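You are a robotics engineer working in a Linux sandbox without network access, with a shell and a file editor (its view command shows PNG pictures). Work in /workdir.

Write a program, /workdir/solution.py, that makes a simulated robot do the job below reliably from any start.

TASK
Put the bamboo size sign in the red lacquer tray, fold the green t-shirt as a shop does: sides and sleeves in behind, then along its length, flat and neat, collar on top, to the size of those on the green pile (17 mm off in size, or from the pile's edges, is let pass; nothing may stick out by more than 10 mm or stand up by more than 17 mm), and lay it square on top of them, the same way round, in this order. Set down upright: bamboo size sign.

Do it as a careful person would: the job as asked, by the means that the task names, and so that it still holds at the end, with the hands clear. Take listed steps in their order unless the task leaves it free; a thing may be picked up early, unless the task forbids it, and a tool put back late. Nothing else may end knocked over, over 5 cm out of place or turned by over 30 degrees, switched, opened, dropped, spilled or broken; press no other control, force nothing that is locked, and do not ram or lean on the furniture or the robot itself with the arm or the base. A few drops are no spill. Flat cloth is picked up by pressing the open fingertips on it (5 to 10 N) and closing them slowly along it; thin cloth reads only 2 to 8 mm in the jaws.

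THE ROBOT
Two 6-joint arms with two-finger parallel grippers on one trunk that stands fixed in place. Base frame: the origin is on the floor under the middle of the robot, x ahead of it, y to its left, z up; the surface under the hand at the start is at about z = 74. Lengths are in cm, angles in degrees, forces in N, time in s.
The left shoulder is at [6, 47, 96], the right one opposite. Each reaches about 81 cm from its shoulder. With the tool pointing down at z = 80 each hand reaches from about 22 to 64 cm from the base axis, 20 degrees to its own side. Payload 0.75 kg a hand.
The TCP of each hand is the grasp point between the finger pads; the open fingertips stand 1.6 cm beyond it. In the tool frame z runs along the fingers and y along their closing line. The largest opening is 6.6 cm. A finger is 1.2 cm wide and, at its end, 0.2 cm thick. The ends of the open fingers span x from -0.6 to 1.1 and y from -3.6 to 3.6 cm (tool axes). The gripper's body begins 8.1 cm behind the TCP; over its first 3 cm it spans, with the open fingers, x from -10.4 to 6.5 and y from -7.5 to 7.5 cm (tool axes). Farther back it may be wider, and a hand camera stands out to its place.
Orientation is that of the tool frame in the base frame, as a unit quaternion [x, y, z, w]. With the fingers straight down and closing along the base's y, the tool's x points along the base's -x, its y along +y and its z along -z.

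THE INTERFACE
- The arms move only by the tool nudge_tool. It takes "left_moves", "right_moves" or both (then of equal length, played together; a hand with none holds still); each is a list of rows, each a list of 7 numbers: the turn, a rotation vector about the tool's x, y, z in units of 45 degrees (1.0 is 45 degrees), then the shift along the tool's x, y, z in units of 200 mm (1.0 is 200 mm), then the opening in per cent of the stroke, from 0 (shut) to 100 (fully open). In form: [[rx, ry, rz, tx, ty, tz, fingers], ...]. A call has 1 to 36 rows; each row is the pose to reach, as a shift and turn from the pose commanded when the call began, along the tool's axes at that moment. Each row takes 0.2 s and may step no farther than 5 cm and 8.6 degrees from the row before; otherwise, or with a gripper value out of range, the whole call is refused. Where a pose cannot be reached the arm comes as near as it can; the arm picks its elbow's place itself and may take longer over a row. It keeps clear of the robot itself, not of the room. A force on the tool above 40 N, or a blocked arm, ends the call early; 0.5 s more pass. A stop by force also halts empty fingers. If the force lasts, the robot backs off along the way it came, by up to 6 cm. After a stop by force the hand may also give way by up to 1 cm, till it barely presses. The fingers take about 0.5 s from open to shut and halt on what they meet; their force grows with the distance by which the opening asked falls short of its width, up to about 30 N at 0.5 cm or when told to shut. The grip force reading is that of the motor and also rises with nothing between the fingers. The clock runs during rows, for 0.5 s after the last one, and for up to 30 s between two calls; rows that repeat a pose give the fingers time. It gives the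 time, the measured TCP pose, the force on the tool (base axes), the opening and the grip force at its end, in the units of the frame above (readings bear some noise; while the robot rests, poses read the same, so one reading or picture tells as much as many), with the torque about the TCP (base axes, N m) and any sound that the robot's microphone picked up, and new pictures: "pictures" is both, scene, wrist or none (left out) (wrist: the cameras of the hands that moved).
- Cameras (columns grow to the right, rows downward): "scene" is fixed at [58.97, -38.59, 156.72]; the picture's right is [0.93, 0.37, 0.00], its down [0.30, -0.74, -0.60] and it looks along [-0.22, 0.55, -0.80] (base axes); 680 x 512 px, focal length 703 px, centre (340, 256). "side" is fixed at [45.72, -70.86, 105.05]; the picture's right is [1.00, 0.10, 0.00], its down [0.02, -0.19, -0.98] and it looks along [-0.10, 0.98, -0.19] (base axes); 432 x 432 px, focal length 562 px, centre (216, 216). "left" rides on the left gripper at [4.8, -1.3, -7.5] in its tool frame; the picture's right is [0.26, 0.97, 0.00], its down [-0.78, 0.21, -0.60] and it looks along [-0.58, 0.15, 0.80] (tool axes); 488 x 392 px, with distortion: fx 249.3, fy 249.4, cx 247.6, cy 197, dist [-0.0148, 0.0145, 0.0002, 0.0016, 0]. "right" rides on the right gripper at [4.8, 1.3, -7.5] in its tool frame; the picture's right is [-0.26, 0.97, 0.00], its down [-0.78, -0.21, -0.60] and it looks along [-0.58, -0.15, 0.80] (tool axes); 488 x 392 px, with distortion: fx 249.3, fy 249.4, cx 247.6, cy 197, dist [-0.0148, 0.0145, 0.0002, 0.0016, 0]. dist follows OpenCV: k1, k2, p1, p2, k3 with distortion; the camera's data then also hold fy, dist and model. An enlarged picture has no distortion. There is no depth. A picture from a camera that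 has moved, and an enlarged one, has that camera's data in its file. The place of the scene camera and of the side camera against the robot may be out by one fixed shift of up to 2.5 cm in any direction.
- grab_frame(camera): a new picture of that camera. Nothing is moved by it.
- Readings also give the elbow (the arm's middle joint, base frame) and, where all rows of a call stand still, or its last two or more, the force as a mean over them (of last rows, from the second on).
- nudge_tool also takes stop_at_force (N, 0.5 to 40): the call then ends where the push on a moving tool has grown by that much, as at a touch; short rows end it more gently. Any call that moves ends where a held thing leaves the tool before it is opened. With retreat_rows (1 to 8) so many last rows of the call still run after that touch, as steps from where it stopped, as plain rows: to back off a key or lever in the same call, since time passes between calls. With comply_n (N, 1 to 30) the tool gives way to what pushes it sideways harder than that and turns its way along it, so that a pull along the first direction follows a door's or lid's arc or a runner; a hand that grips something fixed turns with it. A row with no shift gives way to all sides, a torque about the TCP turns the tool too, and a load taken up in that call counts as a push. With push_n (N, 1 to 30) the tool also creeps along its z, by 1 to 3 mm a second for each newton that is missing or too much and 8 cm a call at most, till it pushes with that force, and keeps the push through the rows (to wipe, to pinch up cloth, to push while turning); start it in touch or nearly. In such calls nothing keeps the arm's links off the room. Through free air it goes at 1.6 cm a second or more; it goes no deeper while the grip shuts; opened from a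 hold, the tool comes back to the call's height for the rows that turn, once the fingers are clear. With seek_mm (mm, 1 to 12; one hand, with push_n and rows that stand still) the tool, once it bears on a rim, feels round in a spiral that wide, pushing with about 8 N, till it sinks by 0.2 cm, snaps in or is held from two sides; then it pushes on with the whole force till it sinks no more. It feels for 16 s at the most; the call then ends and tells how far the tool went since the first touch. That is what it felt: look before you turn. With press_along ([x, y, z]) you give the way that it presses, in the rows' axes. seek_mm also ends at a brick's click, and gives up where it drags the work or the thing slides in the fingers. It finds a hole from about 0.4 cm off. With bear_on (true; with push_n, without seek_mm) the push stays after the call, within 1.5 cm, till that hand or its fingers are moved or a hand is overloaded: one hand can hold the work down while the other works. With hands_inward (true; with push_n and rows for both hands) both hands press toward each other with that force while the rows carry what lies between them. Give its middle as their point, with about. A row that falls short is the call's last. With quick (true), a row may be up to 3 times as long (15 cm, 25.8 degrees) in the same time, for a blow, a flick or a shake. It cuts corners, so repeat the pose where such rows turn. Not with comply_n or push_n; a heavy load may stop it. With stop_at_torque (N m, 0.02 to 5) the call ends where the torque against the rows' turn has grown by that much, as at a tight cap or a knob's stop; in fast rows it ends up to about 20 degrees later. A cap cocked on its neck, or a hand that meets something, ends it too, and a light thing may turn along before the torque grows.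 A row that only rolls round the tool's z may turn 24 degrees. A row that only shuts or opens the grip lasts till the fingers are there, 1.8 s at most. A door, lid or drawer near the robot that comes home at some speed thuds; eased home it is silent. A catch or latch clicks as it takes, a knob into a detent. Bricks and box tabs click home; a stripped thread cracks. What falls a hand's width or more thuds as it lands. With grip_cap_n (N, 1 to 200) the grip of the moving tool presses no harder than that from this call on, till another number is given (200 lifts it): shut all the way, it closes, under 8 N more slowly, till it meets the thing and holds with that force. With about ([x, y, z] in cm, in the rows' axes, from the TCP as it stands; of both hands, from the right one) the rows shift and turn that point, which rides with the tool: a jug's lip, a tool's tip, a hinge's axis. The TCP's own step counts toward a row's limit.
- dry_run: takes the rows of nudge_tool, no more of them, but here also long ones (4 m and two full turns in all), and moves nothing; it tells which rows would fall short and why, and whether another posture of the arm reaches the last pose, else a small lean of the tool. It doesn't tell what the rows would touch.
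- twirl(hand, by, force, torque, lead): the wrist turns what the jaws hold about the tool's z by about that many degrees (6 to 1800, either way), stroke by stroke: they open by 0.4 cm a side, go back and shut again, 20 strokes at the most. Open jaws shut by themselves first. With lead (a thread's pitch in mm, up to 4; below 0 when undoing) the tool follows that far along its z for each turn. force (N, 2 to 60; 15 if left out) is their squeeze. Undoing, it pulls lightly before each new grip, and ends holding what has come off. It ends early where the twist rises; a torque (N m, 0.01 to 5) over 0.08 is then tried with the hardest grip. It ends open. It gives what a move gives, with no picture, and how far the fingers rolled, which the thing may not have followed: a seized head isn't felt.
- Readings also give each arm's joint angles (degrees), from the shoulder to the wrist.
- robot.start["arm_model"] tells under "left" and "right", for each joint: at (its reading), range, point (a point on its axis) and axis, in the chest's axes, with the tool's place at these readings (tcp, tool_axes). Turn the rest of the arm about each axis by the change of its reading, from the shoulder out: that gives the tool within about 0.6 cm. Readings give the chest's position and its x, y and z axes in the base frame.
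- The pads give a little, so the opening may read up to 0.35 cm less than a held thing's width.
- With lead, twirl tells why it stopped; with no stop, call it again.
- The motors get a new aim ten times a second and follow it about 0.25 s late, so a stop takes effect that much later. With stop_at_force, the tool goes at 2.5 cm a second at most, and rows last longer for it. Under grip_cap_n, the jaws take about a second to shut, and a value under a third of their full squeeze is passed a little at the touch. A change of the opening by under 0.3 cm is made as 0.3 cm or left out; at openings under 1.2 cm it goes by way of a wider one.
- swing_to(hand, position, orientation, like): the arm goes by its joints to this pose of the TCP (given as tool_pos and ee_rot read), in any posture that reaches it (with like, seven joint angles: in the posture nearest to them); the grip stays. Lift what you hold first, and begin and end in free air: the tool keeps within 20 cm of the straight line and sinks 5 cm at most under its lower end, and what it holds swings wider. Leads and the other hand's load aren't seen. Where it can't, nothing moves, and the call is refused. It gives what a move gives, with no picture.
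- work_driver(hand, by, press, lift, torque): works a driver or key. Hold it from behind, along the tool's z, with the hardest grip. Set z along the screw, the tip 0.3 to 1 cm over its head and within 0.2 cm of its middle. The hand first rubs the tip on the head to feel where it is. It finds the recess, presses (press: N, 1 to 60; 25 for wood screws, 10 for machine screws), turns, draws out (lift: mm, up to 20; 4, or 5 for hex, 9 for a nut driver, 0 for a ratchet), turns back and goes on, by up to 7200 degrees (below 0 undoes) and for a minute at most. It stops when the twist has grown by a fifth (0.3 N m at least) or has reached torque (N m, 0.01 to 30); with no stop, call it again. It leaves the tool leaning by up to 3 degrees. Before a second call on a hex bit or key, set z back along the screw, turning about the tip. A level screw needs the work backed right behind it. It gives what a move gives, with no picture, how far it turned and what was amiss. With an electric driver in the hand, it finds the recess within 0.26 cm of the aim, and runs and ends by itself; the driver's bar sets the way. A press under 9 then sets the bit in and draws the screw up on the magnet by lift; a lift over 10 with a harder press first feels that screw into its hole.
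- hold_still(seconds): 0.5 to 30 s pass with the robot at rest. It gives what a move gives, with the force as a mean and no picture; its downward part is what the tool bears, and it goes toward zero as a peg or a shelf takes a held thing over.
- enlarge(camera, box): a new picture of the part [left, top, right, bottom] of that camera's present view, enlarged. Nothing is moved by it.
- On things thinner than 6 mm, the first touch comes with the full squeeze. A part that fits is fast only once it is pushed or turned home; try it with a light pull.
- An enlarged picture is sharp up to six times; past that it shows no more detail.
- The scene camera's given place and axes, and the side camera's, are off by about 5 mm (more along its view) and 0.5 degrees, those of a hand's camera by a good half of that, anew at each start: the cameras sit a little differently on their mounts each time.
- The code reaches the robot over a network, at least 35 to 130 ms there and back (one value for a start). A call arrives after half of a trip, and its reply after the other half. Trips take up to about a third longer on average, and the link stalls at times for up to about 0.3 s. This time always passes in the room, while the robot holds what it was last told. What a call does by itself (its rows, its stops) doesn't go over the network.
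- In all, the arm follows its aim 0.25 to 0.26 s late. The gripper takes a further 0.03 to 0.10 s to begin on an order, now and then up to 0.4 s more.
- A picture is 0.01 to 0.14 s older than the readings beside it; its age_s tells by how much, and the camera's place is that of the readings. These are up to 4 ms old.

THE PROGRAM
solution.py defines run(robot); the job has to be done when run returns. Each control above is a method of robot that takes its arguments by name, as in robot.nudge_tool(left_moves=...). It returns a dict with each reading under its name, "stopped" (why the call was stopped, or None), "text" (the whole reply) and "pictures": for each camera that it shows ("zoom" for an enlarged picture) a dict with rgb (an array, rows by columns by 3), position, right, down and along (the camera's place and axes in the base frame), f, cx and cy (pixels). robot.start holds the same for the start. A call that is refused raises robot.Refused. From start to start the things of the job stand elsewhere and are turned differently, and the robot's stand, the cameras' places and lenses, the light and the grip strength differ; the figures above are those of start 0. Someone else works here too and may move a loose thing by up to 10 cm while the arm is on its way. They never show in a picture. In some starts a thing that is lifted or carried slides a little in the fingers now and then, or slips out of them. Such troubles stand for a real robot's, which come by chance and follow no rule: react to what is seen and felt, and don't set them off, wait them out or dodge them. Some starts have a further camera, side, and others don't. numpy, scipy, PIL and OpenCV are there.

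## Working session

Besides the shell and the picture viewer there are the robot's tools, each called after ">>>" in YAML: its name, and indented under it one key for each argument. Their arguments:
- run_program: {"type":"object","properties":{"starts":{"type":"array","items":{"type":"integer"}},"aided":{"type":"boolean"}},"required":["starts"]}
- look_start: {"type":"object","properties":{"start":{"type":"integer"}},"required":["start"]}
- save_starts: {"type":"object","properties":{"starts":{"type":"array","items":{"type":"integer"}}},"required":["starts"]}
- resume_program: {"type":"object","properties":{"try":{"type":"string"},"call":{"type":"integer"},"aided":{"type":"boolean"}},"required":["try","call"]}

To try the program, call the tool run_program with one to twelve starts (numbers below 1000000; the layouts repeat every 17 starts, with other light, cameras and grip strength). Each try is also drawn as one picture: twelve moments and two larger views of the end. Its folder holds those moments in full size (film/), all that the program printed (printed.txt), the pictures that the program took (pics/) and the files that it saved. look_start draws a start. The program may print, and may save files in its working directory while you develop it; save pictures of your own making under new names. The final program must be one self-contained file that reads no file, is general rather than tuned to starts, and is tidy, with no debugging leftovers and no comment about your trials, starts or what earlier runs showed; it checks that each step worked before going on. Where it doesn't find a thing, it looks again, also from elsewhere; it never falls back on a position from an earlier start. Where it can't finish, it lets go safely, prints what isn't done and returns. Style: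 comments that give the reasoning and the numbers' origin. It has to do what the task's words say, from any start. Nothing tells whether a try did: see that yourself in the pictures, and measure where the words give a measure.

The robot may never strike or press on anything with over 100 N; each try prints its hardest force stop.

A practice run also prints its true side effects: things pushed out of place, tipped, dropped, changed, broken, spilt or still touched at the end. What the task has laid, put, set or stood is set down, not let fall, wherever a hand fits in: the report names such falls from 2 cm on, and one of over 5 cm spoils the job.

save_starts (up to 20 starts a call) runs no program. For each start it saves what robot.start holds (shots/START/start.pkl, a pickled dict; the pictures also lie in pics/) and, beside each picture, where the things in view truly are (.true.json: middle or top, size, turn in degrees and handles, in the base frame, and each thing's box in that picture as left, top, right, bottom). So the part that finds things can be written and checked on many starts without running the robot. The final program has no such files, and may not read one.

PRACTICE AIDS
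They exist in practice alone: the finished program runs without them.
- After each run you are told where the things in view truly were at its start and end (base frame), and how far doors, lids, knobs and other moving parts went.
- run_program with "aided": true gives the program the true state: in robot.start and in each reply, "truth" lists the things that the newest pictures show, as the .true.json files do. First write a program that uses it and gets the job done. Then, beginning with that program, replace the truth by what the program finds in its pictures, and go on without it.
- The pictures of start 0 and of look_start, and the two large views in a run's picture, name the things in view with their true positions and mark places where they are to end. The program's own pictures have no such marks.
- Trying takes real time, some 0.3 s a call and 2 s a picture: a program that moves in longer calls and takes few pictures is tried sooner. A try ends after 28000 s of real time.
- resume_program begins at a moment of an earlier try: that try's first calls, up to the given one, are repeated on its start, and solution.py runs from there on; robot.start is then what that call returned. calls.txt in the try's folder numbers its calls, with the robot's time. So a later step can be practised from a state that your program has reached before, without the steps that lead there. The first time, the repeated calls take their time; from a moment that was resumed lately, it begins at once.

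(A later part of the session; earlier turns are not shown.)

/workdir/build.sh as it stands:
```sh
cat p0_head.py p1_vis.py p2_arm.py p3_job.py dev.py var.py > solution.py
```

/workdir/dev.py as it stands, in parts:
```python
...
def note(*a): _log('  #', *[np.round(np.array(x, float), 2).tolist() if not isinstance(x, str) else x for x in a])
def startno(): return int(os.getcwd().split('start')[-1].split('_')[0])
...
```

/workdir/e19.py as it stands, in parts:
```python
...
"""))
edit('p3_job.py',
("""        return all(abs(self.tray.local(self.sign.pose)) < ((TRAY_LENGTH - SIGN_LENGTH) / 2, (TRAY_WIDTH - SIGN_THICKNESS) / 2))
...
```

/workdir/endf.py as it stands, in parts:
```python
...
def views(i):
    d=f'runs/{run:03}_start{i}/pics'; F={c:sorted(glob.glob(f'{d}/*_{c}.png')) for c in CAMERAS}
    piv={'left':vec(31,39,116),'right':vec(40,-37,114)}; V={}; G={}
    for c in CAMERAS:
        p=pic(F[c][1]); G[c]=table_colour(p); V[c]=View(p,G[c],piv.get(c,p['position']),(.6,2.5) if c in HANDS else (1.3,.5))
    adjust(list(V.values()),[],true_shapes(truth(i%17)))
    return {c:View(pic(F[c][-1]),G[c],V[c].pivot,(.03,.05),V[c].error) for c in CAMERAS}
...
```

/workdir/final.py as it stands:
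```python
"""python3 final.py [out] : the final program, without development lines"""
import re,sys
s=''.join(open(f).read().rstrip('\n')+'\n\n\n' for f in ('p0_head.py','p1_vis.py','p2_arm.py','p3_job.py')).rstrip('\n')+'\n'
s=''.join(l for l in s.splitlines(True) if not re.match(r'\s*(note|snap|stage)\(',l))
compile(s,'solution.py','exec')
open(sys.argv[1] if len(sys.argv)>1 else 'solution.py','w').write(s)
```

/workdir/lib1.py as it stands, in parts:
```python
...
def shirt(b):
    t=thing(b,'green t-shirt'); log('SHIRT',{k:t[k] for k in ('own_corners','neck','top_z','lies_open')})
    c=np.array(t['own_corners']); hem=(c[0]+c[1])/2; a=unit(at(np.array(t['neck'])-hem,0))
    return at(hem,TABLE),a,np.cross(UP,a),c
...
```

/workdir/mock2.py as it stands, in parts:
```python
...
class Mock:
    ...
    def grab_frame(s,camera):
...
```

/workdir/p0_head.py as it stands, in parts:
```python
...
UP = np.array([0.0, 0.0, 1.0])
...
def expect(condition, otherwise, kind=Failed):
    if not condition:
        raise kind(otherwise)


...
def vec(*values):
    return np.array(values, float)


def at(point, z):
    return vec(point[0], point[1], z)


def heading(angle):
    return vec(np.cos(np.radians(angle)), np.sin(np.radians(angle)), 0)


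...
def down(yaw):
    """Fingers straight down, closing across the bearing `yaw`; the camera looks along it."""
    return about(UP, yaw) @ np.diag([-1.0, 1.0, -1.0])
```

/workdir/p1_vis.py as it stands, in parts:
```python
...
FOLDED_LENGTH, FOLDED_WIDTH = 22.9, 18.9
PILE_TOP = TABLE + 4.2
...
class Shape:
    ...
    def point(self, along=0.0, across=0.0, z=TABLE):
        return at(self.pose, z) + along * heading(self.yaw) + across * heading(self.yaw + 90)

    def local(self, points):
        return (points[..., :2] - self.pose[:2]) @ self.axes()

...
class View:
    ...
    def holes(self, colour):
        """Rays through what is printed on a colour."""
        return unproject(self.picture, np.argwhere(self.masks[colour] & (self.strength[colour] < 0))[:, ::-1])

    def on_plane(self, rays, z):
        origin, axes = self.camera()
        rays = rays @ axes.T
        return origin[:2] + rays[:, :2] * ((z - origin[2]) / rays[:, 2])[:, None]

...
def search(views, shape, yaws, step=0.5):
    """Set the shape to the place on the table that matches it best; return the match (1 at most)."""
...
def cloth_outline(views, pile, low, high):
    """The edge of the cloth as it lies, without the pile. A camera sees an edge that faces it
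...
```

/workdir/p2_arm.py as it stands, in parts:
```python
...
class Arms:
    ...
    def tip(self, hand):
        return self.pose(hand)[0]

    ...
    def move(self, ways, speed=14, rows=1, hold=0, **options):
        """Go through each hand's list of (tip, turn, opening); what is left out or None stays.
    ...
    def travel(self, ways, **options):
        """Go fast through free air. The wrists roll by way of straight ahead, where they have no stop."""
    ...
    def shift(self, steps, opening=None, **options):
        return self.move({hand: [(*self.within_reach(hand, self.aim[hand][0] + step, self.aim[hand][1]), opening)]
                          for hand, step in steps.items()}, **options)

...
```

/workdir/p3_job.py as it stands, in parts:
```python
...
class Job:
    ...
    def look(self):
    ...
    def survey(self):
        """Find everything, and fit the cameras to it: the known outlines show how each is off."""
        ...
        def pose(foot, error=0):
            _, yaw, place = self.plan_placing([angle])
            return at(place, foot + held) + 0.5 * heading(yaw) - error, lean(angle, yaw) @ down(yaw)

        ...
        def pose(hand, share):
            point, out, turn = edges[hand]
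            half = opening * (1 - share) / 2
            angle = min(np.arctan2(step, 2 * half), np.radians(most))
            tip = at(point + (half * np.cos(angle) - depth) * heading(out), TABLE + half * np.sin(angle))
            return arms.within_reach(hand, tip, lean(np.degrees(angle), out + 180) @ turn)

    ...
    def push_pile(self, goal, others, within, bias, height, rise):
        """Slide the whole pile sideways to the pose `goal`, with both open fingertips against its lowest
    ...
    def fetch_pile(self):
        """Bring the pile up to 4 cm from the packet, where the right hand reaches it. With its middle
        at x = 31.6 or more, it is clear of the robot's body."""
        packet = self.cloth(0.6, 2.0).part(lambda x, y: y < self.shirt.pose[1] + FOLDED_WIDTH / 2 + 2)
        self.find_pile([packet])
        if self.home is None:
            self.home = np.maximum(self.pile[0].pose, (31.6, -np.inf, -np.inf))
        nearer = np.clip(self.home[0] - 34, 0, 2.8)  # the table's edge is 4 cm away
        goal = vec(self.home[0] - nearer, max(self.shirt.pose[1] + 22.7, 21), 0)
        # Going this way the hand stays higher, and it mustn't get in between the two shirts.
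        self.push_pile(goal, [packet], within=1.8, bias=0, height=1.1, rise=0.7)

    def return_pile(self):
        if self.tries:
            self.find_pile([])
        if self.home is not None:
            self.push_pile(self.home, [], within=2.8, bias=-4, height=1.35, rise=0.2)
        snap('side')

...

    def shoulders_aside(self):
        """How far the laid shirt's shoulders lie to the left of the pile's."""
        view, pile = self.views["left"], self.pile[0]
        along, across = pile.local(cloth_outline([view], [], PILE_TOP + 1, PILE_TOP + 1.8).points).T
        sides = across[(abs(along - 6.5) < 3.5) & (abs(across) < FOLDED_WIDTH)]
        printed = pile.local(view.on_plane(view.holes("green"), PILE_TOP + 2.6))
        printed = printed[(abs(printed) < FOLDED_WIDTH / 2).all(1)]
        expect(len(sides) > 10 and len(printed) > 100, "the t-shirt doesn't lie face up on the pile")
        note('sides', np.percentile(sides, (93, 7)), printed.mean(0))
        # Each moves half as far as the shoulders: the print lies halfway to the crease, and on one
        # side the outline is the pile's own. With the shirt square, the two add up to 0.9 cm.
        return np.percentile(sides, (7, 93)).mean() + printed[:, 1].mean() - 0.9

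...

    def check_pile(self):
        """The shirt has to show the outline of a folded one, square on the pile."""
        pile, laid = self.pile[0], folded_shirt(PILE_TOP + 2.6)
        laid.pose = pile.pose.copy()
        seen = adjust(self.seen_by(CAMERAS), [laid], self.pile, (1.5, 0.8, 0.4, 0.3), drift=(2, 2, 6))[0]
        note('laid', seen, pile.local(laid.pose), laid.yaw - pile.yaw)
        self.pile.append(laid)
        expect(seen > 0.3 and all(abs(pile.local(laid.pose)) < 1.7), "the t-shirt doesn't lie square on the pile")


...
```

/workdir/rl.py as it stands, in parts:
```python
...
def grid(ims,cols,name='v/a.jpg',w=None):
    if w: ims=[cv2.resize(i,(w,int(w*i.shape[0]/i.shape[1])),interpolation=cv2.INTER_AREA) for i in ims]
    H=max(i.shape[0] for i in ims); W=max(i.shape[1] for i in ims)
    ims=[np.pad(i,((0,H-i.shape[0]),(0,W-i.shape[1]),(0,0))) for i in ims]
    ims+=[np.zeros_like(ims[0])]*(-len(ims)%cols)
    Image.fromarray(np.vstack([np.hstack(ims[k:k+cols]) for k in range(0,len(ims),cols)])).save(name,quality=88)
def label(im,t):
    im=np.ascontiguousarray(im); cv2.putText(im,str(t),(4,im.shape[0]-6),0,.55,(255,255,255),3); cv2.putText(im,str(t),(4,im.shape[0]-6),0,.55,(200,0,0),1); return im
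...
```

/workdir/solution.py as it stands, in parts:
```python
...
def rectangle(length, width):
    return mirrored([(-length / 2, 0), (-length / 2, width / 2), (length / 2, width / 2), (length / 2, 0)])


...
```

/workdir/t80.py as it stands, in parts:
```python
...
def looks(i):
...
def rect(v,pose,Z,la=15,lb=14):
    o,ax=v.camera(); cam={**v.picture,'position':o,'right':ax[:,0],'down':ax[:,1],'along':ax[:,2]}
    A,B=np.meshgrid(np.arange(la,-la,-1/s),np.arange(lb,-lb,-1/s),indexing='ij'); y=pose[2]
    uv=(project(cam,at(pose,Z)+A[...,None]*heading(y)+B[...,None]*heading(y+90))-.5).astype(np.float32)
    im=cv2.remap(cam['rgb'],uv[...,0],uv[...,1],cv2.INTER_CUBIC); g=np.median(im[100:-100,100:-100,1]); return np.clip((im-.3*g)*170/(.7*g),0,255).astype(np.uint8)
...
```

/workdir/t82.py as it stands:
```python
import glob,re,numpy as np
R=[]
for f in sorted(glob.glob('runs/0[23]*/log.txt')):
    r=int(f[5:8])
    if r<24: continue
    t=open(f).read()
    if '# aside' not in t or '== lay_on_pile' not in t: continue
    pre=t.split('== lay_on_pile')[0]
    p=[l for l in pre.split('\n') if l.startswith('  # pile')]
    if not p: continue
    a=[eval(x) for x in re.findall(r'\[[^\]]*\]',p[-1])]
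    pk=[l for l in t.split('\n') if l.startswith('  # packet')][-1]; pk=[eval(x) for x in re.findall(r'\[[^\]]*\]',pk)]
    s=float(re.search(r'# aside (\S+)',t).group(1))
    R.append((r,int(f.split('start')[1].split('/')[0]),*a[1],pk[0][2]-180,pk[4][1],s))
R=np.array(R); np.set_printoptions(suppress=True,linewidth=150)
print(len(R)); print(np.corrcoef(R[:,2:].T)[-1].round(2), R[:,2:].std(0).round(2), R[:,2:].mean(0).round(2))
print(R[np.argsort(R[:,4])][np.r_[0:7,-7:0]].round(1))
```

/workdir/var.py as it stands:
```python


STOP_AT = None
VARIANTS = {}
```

```bash
cd /workdir && cat >> t82.py <<'EOF'
X=[list(r[[2,3,4,7]]) for r in R]
for f in ('/tmp/a32','/tmp/a36'):
    for l in open(f):
        X.append([*map(float,re.search(r'\[([^\]]*)\]',l).group(1).split()),float(re.search(r'aside (\S+)',l).group(1))])
X=np.array(X)
for Y in (X,X[23:]):
    A=np.c_[np.ones(len(Y)),Y[:,:3]-(33,22,0)]; c,*_=np.linalg.lstsq(A,Y[:,3],rcond=None); res=Y[:,3]-A@c
    print(c.round(2),(np.sqrt(np.diag(np.linalg.inv(A.T@A)))*res.std()).round(2),Y[:,3].std().round(2),res.std().round(2))
EOF
python3 t82.py | tail -2
cp p3_job.py old/p3_job_036.py
python3 - <<'EOF'
s=open('p3_job.py').read()
a=s.index('    def shoulders_aside(self):'); b=s.index('    def check_pile(self):')
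new='''    def off_square(self):
        """How far the laid shirt's shoulders lie beyond the pile's, and to their left."""
        view, pile = self.views["left"], self.pile[0]
        along, across = pile.local(cloth_outline([view], [], PILE_TOP + 1, PILE_TOP + 1.8).points).T
        sides = across[(abs(along - 6.5) < 3.5) & (abs(across) < FOLDED_WIDTH)]
        printed = pile.local(view.on_plane(view.holes("green"), PILE_TOP + 2.6))
        printed = printed[(abs(printed) < FOLDED_WIDTH / 2).all(1)]
        expect(len(sides) > 10 and len(printed) > 100, "the t-shirt doesn't lie face up on the pile")
        note('sides', np.percentile(sides, (93, 7)), printed.mean(0))
        # Sideways, each moves half as far as the shoulders: the print lies halfway to the crease, and on
        # one side the outline is the pile's own. What a square shirt reads is taken off.
        return printed.mean(0) + (0, np.percentile(sides, (7, 93)).mean()) - (-1.25, 0.9)

    def draw_laid(self, place, toward, by):
        """Slide the laid shirt with the fingertips, which stay open: shut ones could catch a fold and lift it."""
        arms, way = self.arms, heading(toward)
        touch = self.pile[0].point(*place, PILE_TOP + 3) + 4 * way  # near the leading side, so that it pulls
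        arms.travel({"left": [(touch + 9 * UP, down(self.pile[0].yaw - 90), 4)]})
        arms.move({"left": [(touch + 1.5 * UP,)]})
        arms.shift({"left": at(touch - arms.tip("left"), -2.5)}, rows=3, hold=5, push_n=3)
        # The arm's lag and the cloth's stretch take up 0.6 cm.
        arms.shift({"left": (min(by, 3) + 0.6) * way}, rows=6, hold=1, push_n=3)
        arms.shift({"left": vec(0.7, 0, 7) - 0.5 * way}, speed=8)
        self.look()

    def square_up(self):
        """The collar end may have swung aside as it was laid, or not have been drawn far enough."""
        for _ in range(3):
            beyond, aside = self.off_square()
            note('aside', aside, beyond)
            if 1.1 < abs(aside) < 6:
                self.draw_laid((4.5, aside), self.pile[0].yaw - 90 * np.sign(aside), abs(aside))
            elif 1.3 < beyond < 6:
                self.draw_laid((1, aside), self.pile[0].yaw + 180, beyond - 0.6)
            else:
                return

'''
s=s[:a]+new+s[b:]
open('p3_job.py','w').write(s)
EOF
cat > probe36.py <<'EOF'


def shirt_truth(robot, what):
    for t in robot.grab_frame(camera='scene')['truth']:
        if t['name'] == 'green t-shirt': print(what, {k: t[k] for k in ('centre', 'top_z', 'corners', 'neck', 'own_corners')})

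def run(robot):
    job = Job(robot); arms = job.arms
    pile = job.pile[0]; pile.pose = vec(29.8, 31.9, 0)
    job.draw_laid((1, -0.9), 180, 1.2)
    shirt_truth(robot, 'drawn')
EOF
cat p0_head.py p1_vis.py p2_arm.py p3_job.py probe36.py dev.py var.py > solution.py
```

```text
[-0.17  0.1  -0.42 -0.07] [0.17 0.07 0.22 0.05] 1.03 0.91
[-0.23  0.14 -0.82 -0.14] [0.21 0.09 0.33 0.07] 1.09 0.79
```

>>> resume_program:
  try: "036_start1436"
  call: 143
  aided: true

```text
start 1436: the program ran to its end; ended at 208 s after 10 calls; force stops 0; side effects: none; picture: runs/039_start1436/film.png
truly, at the start (base frame, cm): bamboo size sign middle [28.7, 32.2, 80.9], turned -86.0 degrees; red lacquer tray top [55.6, 29.4, 74.5], turned -85.0 degrees; green t-shirt middle [41.5, -6.7, 74.2], its own corners (two of the hem, then the upper outer ends) [[18.7, 10.4, 74.2], [18.0, -22.9, 74.2], [52.5, -32.2, 74.3], [53.5, 18.3, 74.3]], the middle of its top edge [61.8, -7.1, 74.2], 100% lying open; folded green t-shirt middle [29.1, 32.6, 77.1], turned -90.0 degrees; folded green t-shirt middle [30.1, 31.7, 75.0], turned -92.0 degrees; lacquer tray middle [55.6, 29.4, 74.6], turned -85.0 degrees; tea towel middle [32.4, 58.1, 75.4], its own corners [[35.0, 56.5, 74.1], [40.5, 52.7, 74.1], [27.6, 50.9, 74.1], [21.9, 67.8, 74.7]], 37% lying open
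truly, at the end (base frame, cm): bamboo size sign middle [55.6, 29.7, 77.2], turned -83.0 degrees; red lacquer tray top [55.7, 29.4, 74.5], turned -85.0 degrees; green t-shirt middle [28.2, 31.4, 79.4], its own corners (two of the hem, then the upper outer ends) [[37.3, 32.9, 78.5], [36.9, 27.1, 78.7], [30.2, 37.8, 79.0], [34.3, 24.7, 80.3]], the middle of its top edge [40.1, 29.9, 78.3], 26% lying open; folded green t-shirt middle [29.8, 31.9, 77.1], turned -90.0 degrees; folded green t-shirt middle [31.0, 31.9, 75.0], turned -90.0 degrees
drawn {'centre': [28.2, 31.4, 79.4], 'top_z': 82.0, 'corners': [[19.3, 39.0, 79.3], [18.1, 23.3, 79.6], [39.4, 23.2, 79.4], [40.4, 39.0, 78.5]], 'neck': [40.1, 29.9, 78.3], 'own_corners': [[37.3, 32.9, 78.5], [36.9, 27.1, 78.7], [30.2, 37.8, 79.0], [34.3, 24.7, 80.3]]}
```

```bash
cd /workdir && cp old/final_036.py solution.py; cut -c1-200 runs/039_start1436/log.txt; python3 - <<'EOF'
import sys; sys.argv=['',36]
import t80; from t80 import *
t80.s=16
F,mk=looks(1436); G=sorted(glob.glob('runs/039_start1436/pics/*left.png')); ims=[]
for f in (F[-1],G[-1]):
    im=rect(mk(f),vec(29.8,31.9,0),79.5); s=16; cv2.rectangle(im,(int((14-9.45)*s),int((15-11.45)*s)),(int((14+9.45)*s),int((15+11.45)*s)),(255,0,0),1); ims.append(label(im,f[5:8]))
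grid(ims,2)
EOF
```

```text
{}
[1] draw_laid.travel t=198.9 | l [27.6, 30.9, 90.8] F=[1, 0, 2] w=3.99 g=0
[2] draw_laid t=200.0 | l [27.5, 31.0, 83.0] F=[1, -1, 2] w=3.99 g=0
[3] draw_laid.shift t=202.2 | l [26.9, 31.1, 79.6] F=[2, 0, 4] w=3.99 g=0
[4] draw_laid.shift t=204.2 | l [25.5, 31.1, 78.9] F=[6, 0, 3] w=3.99 g=0
[5] draw_laid.shift t=205.9 | l [25.4, 31.5, 85.2] F=[-1, 0, -5] w=3.99 g=0
[6] draw_laid.look.travel t=207.7 | l [31.1, 39.0, 116.3] F=[-4, 1, -6] w=6.6 g=0 | r [39.8, -37.5, 113.8] F=[1, 0, -2] w=6.6 g=0
```

View /workdir/v/a.jpg

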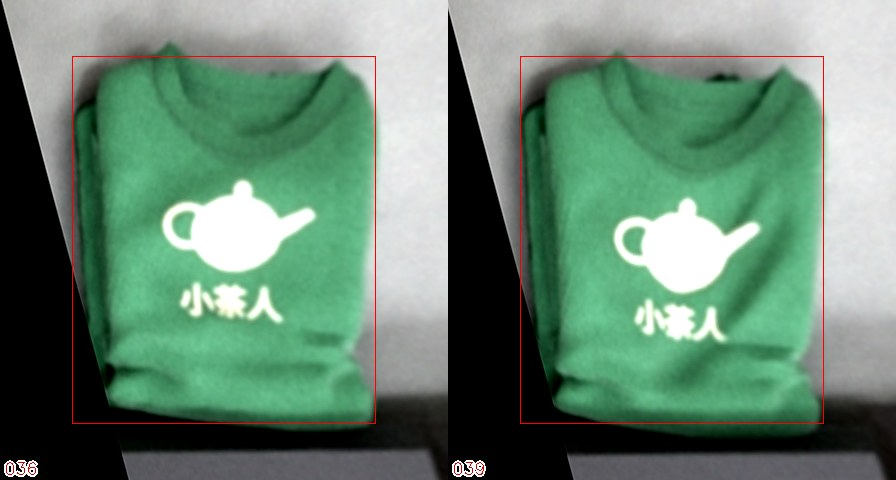

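```bash
cd /workdir && cp old/p3_job_036.py p3_job.py && cat > probe40.py <<'EOF'


def pile_truth(robot, what):
    T = robot.grab_frame(camera='left')['truth']
    print(what, *[[*t['centre'][:2], t['yaw']] for t in T if t['name'].startswith('folded')])

def run(robot):
    job = Job(robot); arms = job.arms
    job.survey()
    x, bias = {0: (33.2, 0), 1: (33.2, -3), 2: (33.6, -5)}[startno() // 17 % 3]
    job.home = np.maximum(job.pile[0].pose, (31.6, -np.inf, -np.inf))
    with contextlib.suppress(Missed):
        job.push_pile(vec(x, 22.5, 0), [job.shirt], 1.8, bias, 1.1, 0.7)
    pile_truth(robot, ('fetched', x, bias, job.pile[0].pose.round(1).tolist()))
    with contextlib.suppress(Missed):
        job.push_pile(job.home, [job.shirt], 2.8, -4, 1.35, 0.2)
EOF
cat p0_head.py p1_vis.py p2_arm.py p3_job.py probe40.py dev.py var.py > solution.py
```

```text
(no output)
```

>>> run_program:
  starts: [8,25,42,59,76,93]
  aided: true

```text
start 8: the program ran to its end; ended at 26 s after 21 calls; force stops 0; side effects: none; picture: runs/040_start8/film.png
truly, at the start (base frame, cm): bamboo size sign middle [28.7, 32.2, 80.9], turned -86.0 degrees; red lacquer tray top [55.6, 29.4, 74.5], turned -85.0 degrees; green t-shirt middle [41.5, -6.7, 74.2], its own corners (two of the hem, then the upper outer ends) [[18.7, 10.4, 74.2], [18.0, -22.9, 74.2], [52.5, -32.2, 74.3], [53.5, 18.3, 74.3]], the middle of its top edge [61.8, -7.1, 74.2], 100% lying open; folded green t-shirt middle [29.1, 32.6, 77.1], turned -90.0 degrees; folded green t-shirt middle [30.1, 31.7, 75.0], turned -92.0 degrees; lacquer tray middle [55.6, 29.4, 74.6], turned -85.0 degrees; tea towel middle [32.4, 58.1, 75.4], its own corners [[35.0, 56.5, 74.1], [40.5, 52.7, 74.1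], [27.6, 50.9, 74.1], [21.9, 67.8, 74.7]], 37% lying open
truly, at the end (base frame, cm): bamboo size sign middle [31.0, 31.9, 80.9], turned -87.0 degrees; red lacquer tray top [55.6, 29.4, 74.5], turned -85.0 degrees; green t-shirt middle [41.5, -6.7, 74.2], its own corners (two of the hem, then the upper outer ends) [[18.7, 10.4, 74.2], [18.0, -22.9, 74.2], [52.5, -32.2, 74.3], [53.5, 18.3, 74.3]], the middle of its top edge [61.8, -7.1, 74.2], 100% lying open; folded green t-shirt middle [31.4, 32.2, 77.1], turned -91.0 degrees; folded green t-shirt middle [32.2, 32.2, 75.0], turned -90.0 degrees
('fetched', 33.2, 0, [31.7, 24.2, 1.9]) [31.6, 23.7, -88.0]

start 25: the program ran to its end; ended at 25 s after 21 calls; force stops 0; side effects: none; picture: runs/040_start25/film.png
truly, at the start (base frame, cm): bamboo size sign middle [28.7, 32.2, 80.9], turned -86.0 degrees; red lacquer tray top [55.6, 29.4, 74.5], turned -85.0 degrees; green t-shirt middle [41.5, -6.7, 74.2], its own corners (two of the hem, then the upper outer ends) [[18.7, 10.4, 74.2], [18.0, -22.9, 74.2], [52.5, -32.2, 74.3], [53.5, 18.3, 74.3]], the middle of its top edge [61.8, -7.1, 74.2], 100% lying open; folded green t-shirt middle [29.1, 32.6, 77.1], turned -90.0 degrees; folded green t-shirt middle [30.1, 31.7, 75.0], turned -92.0 degrees; lacquer tray middle [55.6, 29.4, 74.6], turned -85.0 degrees; tea towel middle [32.4, 58.1, 75.4], its own corners [[35.0, 56.5, 74.1], [40.5, 52.7, 74.1], [27.6, 50.9, 74.1], [21.9, 67.8, 74.7]], 37% lying open
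truly, at the end (base frame, cm): bamboo size sign middle [30.7, 31.7, 80.9], turned -87.0 degrees; red lacquer tray top [55.6, 29.4, 74.5], turned -85.0 degrees; green t-shirt middle [41.5, -6.7, 74.2], its own corners (two of the hem, then the upper outer ends) [[18.7, 10.4, 74.2], [18.0, -22.9, 74.2], [52.5, -32.2, 74.3], [53.5, 18.3, 74.3]], the middle of its top edge [61.8, -7.1, 74.2], 100% lying open; folded green t-shirt middle [31.0, 32.1, 77.1], turned -91.0 degrees; folded green t-shirt middle [31.8, 32.0, 75.0], turned -90.0 degrees
('fetched', 33.2, -3, [31.6, 23.9, -0.9]) [31.1, 23.4, -91.0]

start 42: the program ran to its end; ended at 25 s after 21 calls; force stops 0; side effects: none; picture: runs/040_start42/film.png
truly, at the start (base frame, cm): bamboo size sign middle [28.7, 32.2, 80.9], turned -86.0 degrees; red lacquer tray top [55.6, 29.4, 74.5], turned -85.0 degrees; green t-shirt middle [41.5, -6.7, 74.2], its own corners (two of the hem, then the upper outer ends) [[18.7, 10.4, 74.2], [18.0, -22.9, 74.2], [52.5, -32.2, 74.3], [53.5, 18.3, 74.3]], the middle of its top edge [61.8, -7.1, 74.2], 100% lying open; folded green t-shirt middle [29.1, 32.6, 77.1], turned -90.0 degrees; folded green t-shirt middle [30.1, 31.7, 75.0], turned -92.0 degrees; lacquer tray middle [55.6, 29.4, 74.6], turned -85.0 degrees; tea towel middle [32.4, 58.1, 75.4], its own corners [[35.0, 56.5, 74.1], [40.5, 52.7, 74.1], [27.6, 50.9, 74.1], [21.9, 67.8, 74.7]], 37% lying open
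truly, at the end (base frame, cm): bamboo size sign middle [30.9, 31.4, 80.9], turned -87.0 degrees; red lacquer tray top [55.6, 29.4, 74.5], turned -85.0 degrees; green t-shirt middle [41.5, -6.7, 74.2], its own corners (two of the hem, then the upper outer ends) [[18.7, 10.4, 74.2], [18.0, -22.9, 74.2], [52.5, -32.2, 74.3], [53.5, 18.3, 74.3]], the middle of its top edge [61.8, -7.1, 74.2], 100% lying open; folded green t-shirt middle [31.2, 31.7, 77.1], turned -90.0 degrees; folded green t-shirt middle [32.2, 31.8, 75.0], turned -89.0 degrees
('fetched', 33.6, -5, [31.6, 23.8, -3.1]) [31.1, 23.5, -93.0]

start 59: the program ran to its end; ended at 26 s after 21 calls; force stops 0; side effects: none; picture: runs/040_start59/film.png
truly, at the start (base frame, cm): bamboo size sign middle [28.7, 32.2, 80.9], turned -86.0 degrees; red lacquer tray top [55.6, 29.4, 74.5], turned -85.0 degrees; green t-shirt middle [41.5, -6.7, 74.2], its own corners (two of the hem, then the upper outer ends) [[18.7, 10.4, 74.2], [18.0, -22.9, 74.2], [52.5, -32.2, 74.3], [53.5, 18.3, 74.3]], the middle of its top edge [61.8, -7.1, 74.2], 100% lying open; folded green t-shirt middle [29.1, 32.6, 77.1], turned -90.0 degrees; folded green t-shirt middle [30.1, 31.7, 75.0], turned -92.0 degrees; lacquer tray middle [55.6, 29.4, 74.6], turned -85.0 degrees; tea towel middle [32.4, 58.1, 75.4], its own corners [[35.0, 56.5, 74.1], [40.5, 52.7, 74.1], [27.6, 50.9, 74.1], [21.9, 67.8, 74.7]], 37% lying open
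truly, at the end (base frame, cm): bamboo size sign middle [30.8, 31.6, 80.9], turned -86.0 degrees; red lacquer tray top [55.6, 29.4, 74.5], turned -85.0 degrees; green t-shirt middle [41.5, -6.7, 74.2], its own corners (two of the hem, then the upper outer ends) [[18.7, 10.4, 74.2], [18.0, -22.9, 74.2], [52.5, -32.2, 74.3], [53.5, 18.3, 74.3]], the middle of its top edge [61.8, -7.1, 74.2], 100% lying open; folded green t-shirt middle [31.1, 31.9, 77.1], turned -90.0 degrees; folded green t-shirt middle [32.0, 32.0, 75.0], turned -89.0 degrees
('fetched', 33.2, 0, [31.9, 24.2, 1.8]) [31.4, 23.7, -88.0]

start 76: the program ran to its end; ended at 25 s after 21 calls; force stops 0; side effects: none; picture: runs/040_start76/film.png
truly, at the start (base frame, cm): bamboo size sign middle [28.7, 32.2, 80.9], turned -86.0 degrees; red lacquer tray top [55.6, 29.4, 74.5], turned -85.0 degrees; green t-shirt middle [41.5, -6.7, 74.2], its own corners (two of the hem, then the upper outer ends) [[18.7, 10.4, 74.2], [18.0, -22.9, 74.2], [52.5, -32.2, 74.3], [53.5, 18.3, 74.3]], the middle of its top edge [61.8, -7.1, 74.2], 100% lying open; folded green t-shirt middle [29.1, 32.6, 77.1], turned -90.0 degrees; folded green t-shirt middle [30.1, 31.7, 75.0], turned -92.0 degrees; lacquer tray middle [55.6, 29.4, 74.6], turned -85.0 degrees; tea towel middle [32.4, 58.1, 75.4], its own corners [[35.0, 56.5, 74.1], [40.5, 52.7, 74.1], [27.6, 50.9, 74.1], [21.9, 67.8, 74.7]], 37% lying open
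truly, at the end (base frame, cm): bamboo size sign middle [30.7, 31.7, 80.9], turned -86.0 degrees; red lacquer tray top [55.6, 29.4, 74.5], turned -85.0 degrees; green t-shirt middle [41.5, -6.7, 74.2], its own corners (two of the hem, then the upper outer ends) [[18.7, 10.4, 74.2], [18.0, -22.9, 74.2], [52.5, -32.2, 74.3], [53.5, 18.3, 74.3]], the middle of its top edge [61.8, -7.1, 74.2], 100% lying open; folded green t-shirt middle [31.0, 32.0, 77.1], turned -90.0 degrees; folded green t-shirt middle [32.0, 32.1, 75.0], turned -89.0 degrees
('fetched', 33.2, -3, [31.3, 23.9, -0.8]) [30.9, 23.5, -91.0]

start 93: the program ran to its end; ended at 26 s after 21 calls; force stops 0; side effects: none; picture: runs/040_start93/film.png
truly, at the start (base frame, cm): bamboo size sign middle [28.7, 32.2, 80.9], turned -86.0 degrees; red lacquer tray top [55.6, 29.4, 74.5], turned -85.0 degrees; green t-shirt middle [41.5, -6.7, 74.2], its own corners (two of the hem, then the upper outer ends) [[18.7, 10.4, 74.2], [18.0, -22.9, 74.2], [52.5, -32.2, 74.3], [53.5, 18.3, 74.3]], the middle of its top edge [61.8, -7.1, 74.2], 100% lying open; folded green t-shirt middle [29.1, 32.6, 77.1], turned -90.0 degrees; folded green t-shirt middle [30.1, 31.7, 75.0], turned -92.0 degrees; lacquer tray middle [55.6, 29.4, 74.6], turned -85.0 degrees; tea towel middle [32.4, 58.1, 75.4], its own corners [[35.0, 56.5, 74.1], [40.5, 52.7, 74.1], [27.6, 50.9, 74.1], [21.9, 67.8, 74.7]], 37% lying open
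truly, at the end (base frame, cm): bamboo size sign middle [30.5, 31.4, 80.9], turned -86.0 degrees; red lacquer tray top [55.6, 29.4, 74.5], turned -85.0 degrees; green t-shirt middle [41.5, -6.7, 74.2], its own corners (two of the hem, then the upper outer ends) [[18.7, 10.4, 74.2], [18.0, -22.9, 74.2], [52.5, -32.2, 74.3], [53.5, 18.3, 74.3]], the middle of its top edge [61.8, -7.1, 74.2], 100% lying open; folded green t-shirt middle [30.8, 31.8, 77.1], turned -89.0 degrees; folded green t-shirt middle [31.8, 31.8, 75.0], turned -89.0 degrees
('fetched', 33.6, -5, [31.7, 23.6, -2.5]) [30.9, 23.5, -92.0] [31.7, 23.4, -91.0]
```

```bash
cd /workdir && cp old/final_036.py solution.py; grep -h "push_pile t\|TEXT\|STOP" runs/040_start{8,25,42}/log.txt | cut -c1-200
```

```text
[6] push_pile t=5.7 | l [26.9, 44.8, 77.5] F=[2, 1, 3] w=6.6 g=0
[7] push_pile t=9.5 | l [29.6, 32.1, 75.6] F=[-5, 4, 2] w=6.6 g=0
[8] push_pile t=10.9 | l [29.2, 34.2, 87.0] F=[-2, 0, -3] w=6.6 g=0
[15] push_pile t=17.7 | l [32.9, 11.7, 77.7] F=[1, -1, 2] w=6.6 g=0
[16] push_pile t=21.1 | l [31.4, 23.2, 74.8] F=[4, -6, -3] w=6.6 g=0
[17] push_pile t=22.6 | l [31.6, 21.4, 86.5] F=[0, 1, -4] w=6.6 g=0
[6] push_pile t=5.3 | l [27.3, 44.7, 77.5] F=[2, 2, 2] w=6.6 g=0
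[7] push_pile t=9.2 | l [29.9, 31.9, 75.7] F=[-5, 3, 2] w=6.6 g=0
[8] push_pile t=10.6 | l [29.5, 34.1, 87.0] F=[0, 0, -3] w=6.6 g=0
[15] push_pile t=16.6 | l [32.7, 11.4, 77.8] F=[1, -1, 1] w=6.6 g=0
[16] push_pile t=20.2 | l [31.5, 23.1, 74.8] F=[3, -7, -2] w=6.6 g=0
[17] push_pile t=21.5 | l [31.4, 21.3, 86.3] F=[0, 1, -3] w=6.6 g=0
[6] push_pile t=5.4 | l [27.1, 44.4, 77.4] F=[2, 0, 2] w=6.59 g=0
[7] push_pile t=9.2 | l [29.9, 32.0, 75.7] F=[-4, 3, 4] w=6.59 g=0
[8] push_pile t=10.6 | l [29.6, 34.1, 87.1] F=[0, -1, -4] w=6.59 g=0
[15] push_pile t=17.0 | l [32.6, 11.4, 77.7] F=[2, -1, 2] w=6.59 g=0
[16] push_pile t=20.6 | l [31.8, 22.8, 74.9] F=[3, -6, -3] w=6.59 g=0
[17] push_pile t=22.0 | l [31.9, 21.0, 86.5] F=[0, 1, -4] w=6.59 g=0
```

```bash
cd /workdir && python3 - <<'EOF'
s=open('p3_job.py').read()
old=s[s.index("        nearer = np.clip(self.home[0] - 34, 0, 2.8)"):s.index("    def return_pile(self):")]
new='''        # Both hands have room for the laying at x = 33 to 34; the table's edge is 4 cm away.
        x = max(np.clip(self.home[0], 33, 34), self.home[0] - 2.8)
        goal = vec(x, max(self.shirt.pose[1] + 22.7, 21), 0)
        outward = max(x - self.pile[0].pose[0], 0)  # each cm of this turns the pile left by 0.6 degrees
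        # Going this way the hand stays higher, and it mustn't get in between the two shirts.
        self.push_pile(goal, [packet], within=1.8, bias=-0.6 * outward, height=1.1, rise=0.7)

'''
open('p3_job.py','w').write(s.replace(old,new))
EOF
sh build.sh && timeout 400 python3 mock.py q 0 8 10 2>&1 | tail -12; python3 final.py && cp solution.py old/final_041.py && diff old/final_036.py solution.py; python3 -m pyflakes solution.py 2>&1 | head; ls -d runs/*start{1530,1536,1543,1442,1545,1533,1538,1535,1532,1546,1640,1639} 2>&1 | grep -v "No such"
```

```text
0 sim time 185 {'move_sign l wall': 1.3, 'turn_strip l platform': 1.7, 'fold_in_half l table': 0.9, 'fold_in_half r table': 1.5, 'lay_on_pile hands': 1.3, 'lay_on_pile l pile': 1.0, 'lay_on_pile r table': 1.7}
8 sim time 186 {'turn_shirt l platform': 1.1, 'turn_shirt r platform': 1.3, 'turn_strip l platform': 1.7, 'fold_in_half l table': 0.9, 'fold_in_half r table': 1.5, 'fetch_pile l platform': 0.6, 'lay_on_pile hands': 1.3, 'lay_on_pile l jump': 1.6, 'lay_on_pile l pile': 1.4, 'lay_on_pile r table': 1.7}
10 sim time 185 {'fold_in_half l table': 0.9, 'fold_in_half l pile': 0.5, 'fold_in_half r table': 1.5, 'lay_on_pile hands': 1.3, 'lay_on_pile l pile': 0.6, 'lay_on_pile r table': 1.7}
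1193,1194c1193,1196
<         nearer = np.clip(self.home[0] - 34, 0, 2.8)  # the table's edge is 4 cm away
<         goal = vec(self.home[0] - nearer, max(self.shirt.pose[1] + 22.7, 21), 0)
---
>         # Both hands have room for the laying at x = 33 to 34; the table's edge is 4 cm away.
>         x = max(np.clip(self.home[0], 33, 34), self.home[0] - 2.8)
>         goal = vec(x, max(self.shirt.pose[1] + 22.7, 21), 0)
>         outward = max(x - self.pile[0].pose[0], 0)  # each cm of this turns the pile left by 0.6 degrees
1196c1198
<         self.push_pile(goal, [packet], within=1.8, bias=0, height=1.1, rise=0.7)
---
>         self.push_pile(goal, [packet], within=1.8, bias=-0.6 * outward, height=1.1, rise=0.7)
python3.13: No module named pyflakes
```

```bash
cd /workdir && grep -n "jump" mock.py | cut -c1-220; cp p3_job.py /tmp/new.py; cp old/p3_job_036.py p3_job.py; sh build.sh && python3 mock.py q 8 | tail -2; cp /tmp/new.py p3_job.py; python3 final.py; cmp solution.py old/final_041.py && echo final in place
```

```text
29:            os.environ.get('J')==s.stage+h[0] and print(j.round(),(p+1.6*R[:,2]).round(1),R[:,2].round(2)); s.low(h[0]+' jump',(45-abs(j-s.J[h]).max())/5); s.J[h]=j
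8 sim time 186 {'turn_shirt l platform': 1.1, 'turn_shirt r platform': 1.3, 'turn_strip l platform': 1.7, 'fold_in_half l table': 0.9, 'fold_in_half r table': 1.5, 'fetch_pile l platform': 1.7, 'lay_on_pile hands': 1.3, 'lay_on_pile l jump': 1.4, 'lay_on_pile l pile': 1.6, 'lay_on_pile r table': 1.7}
final in place
```

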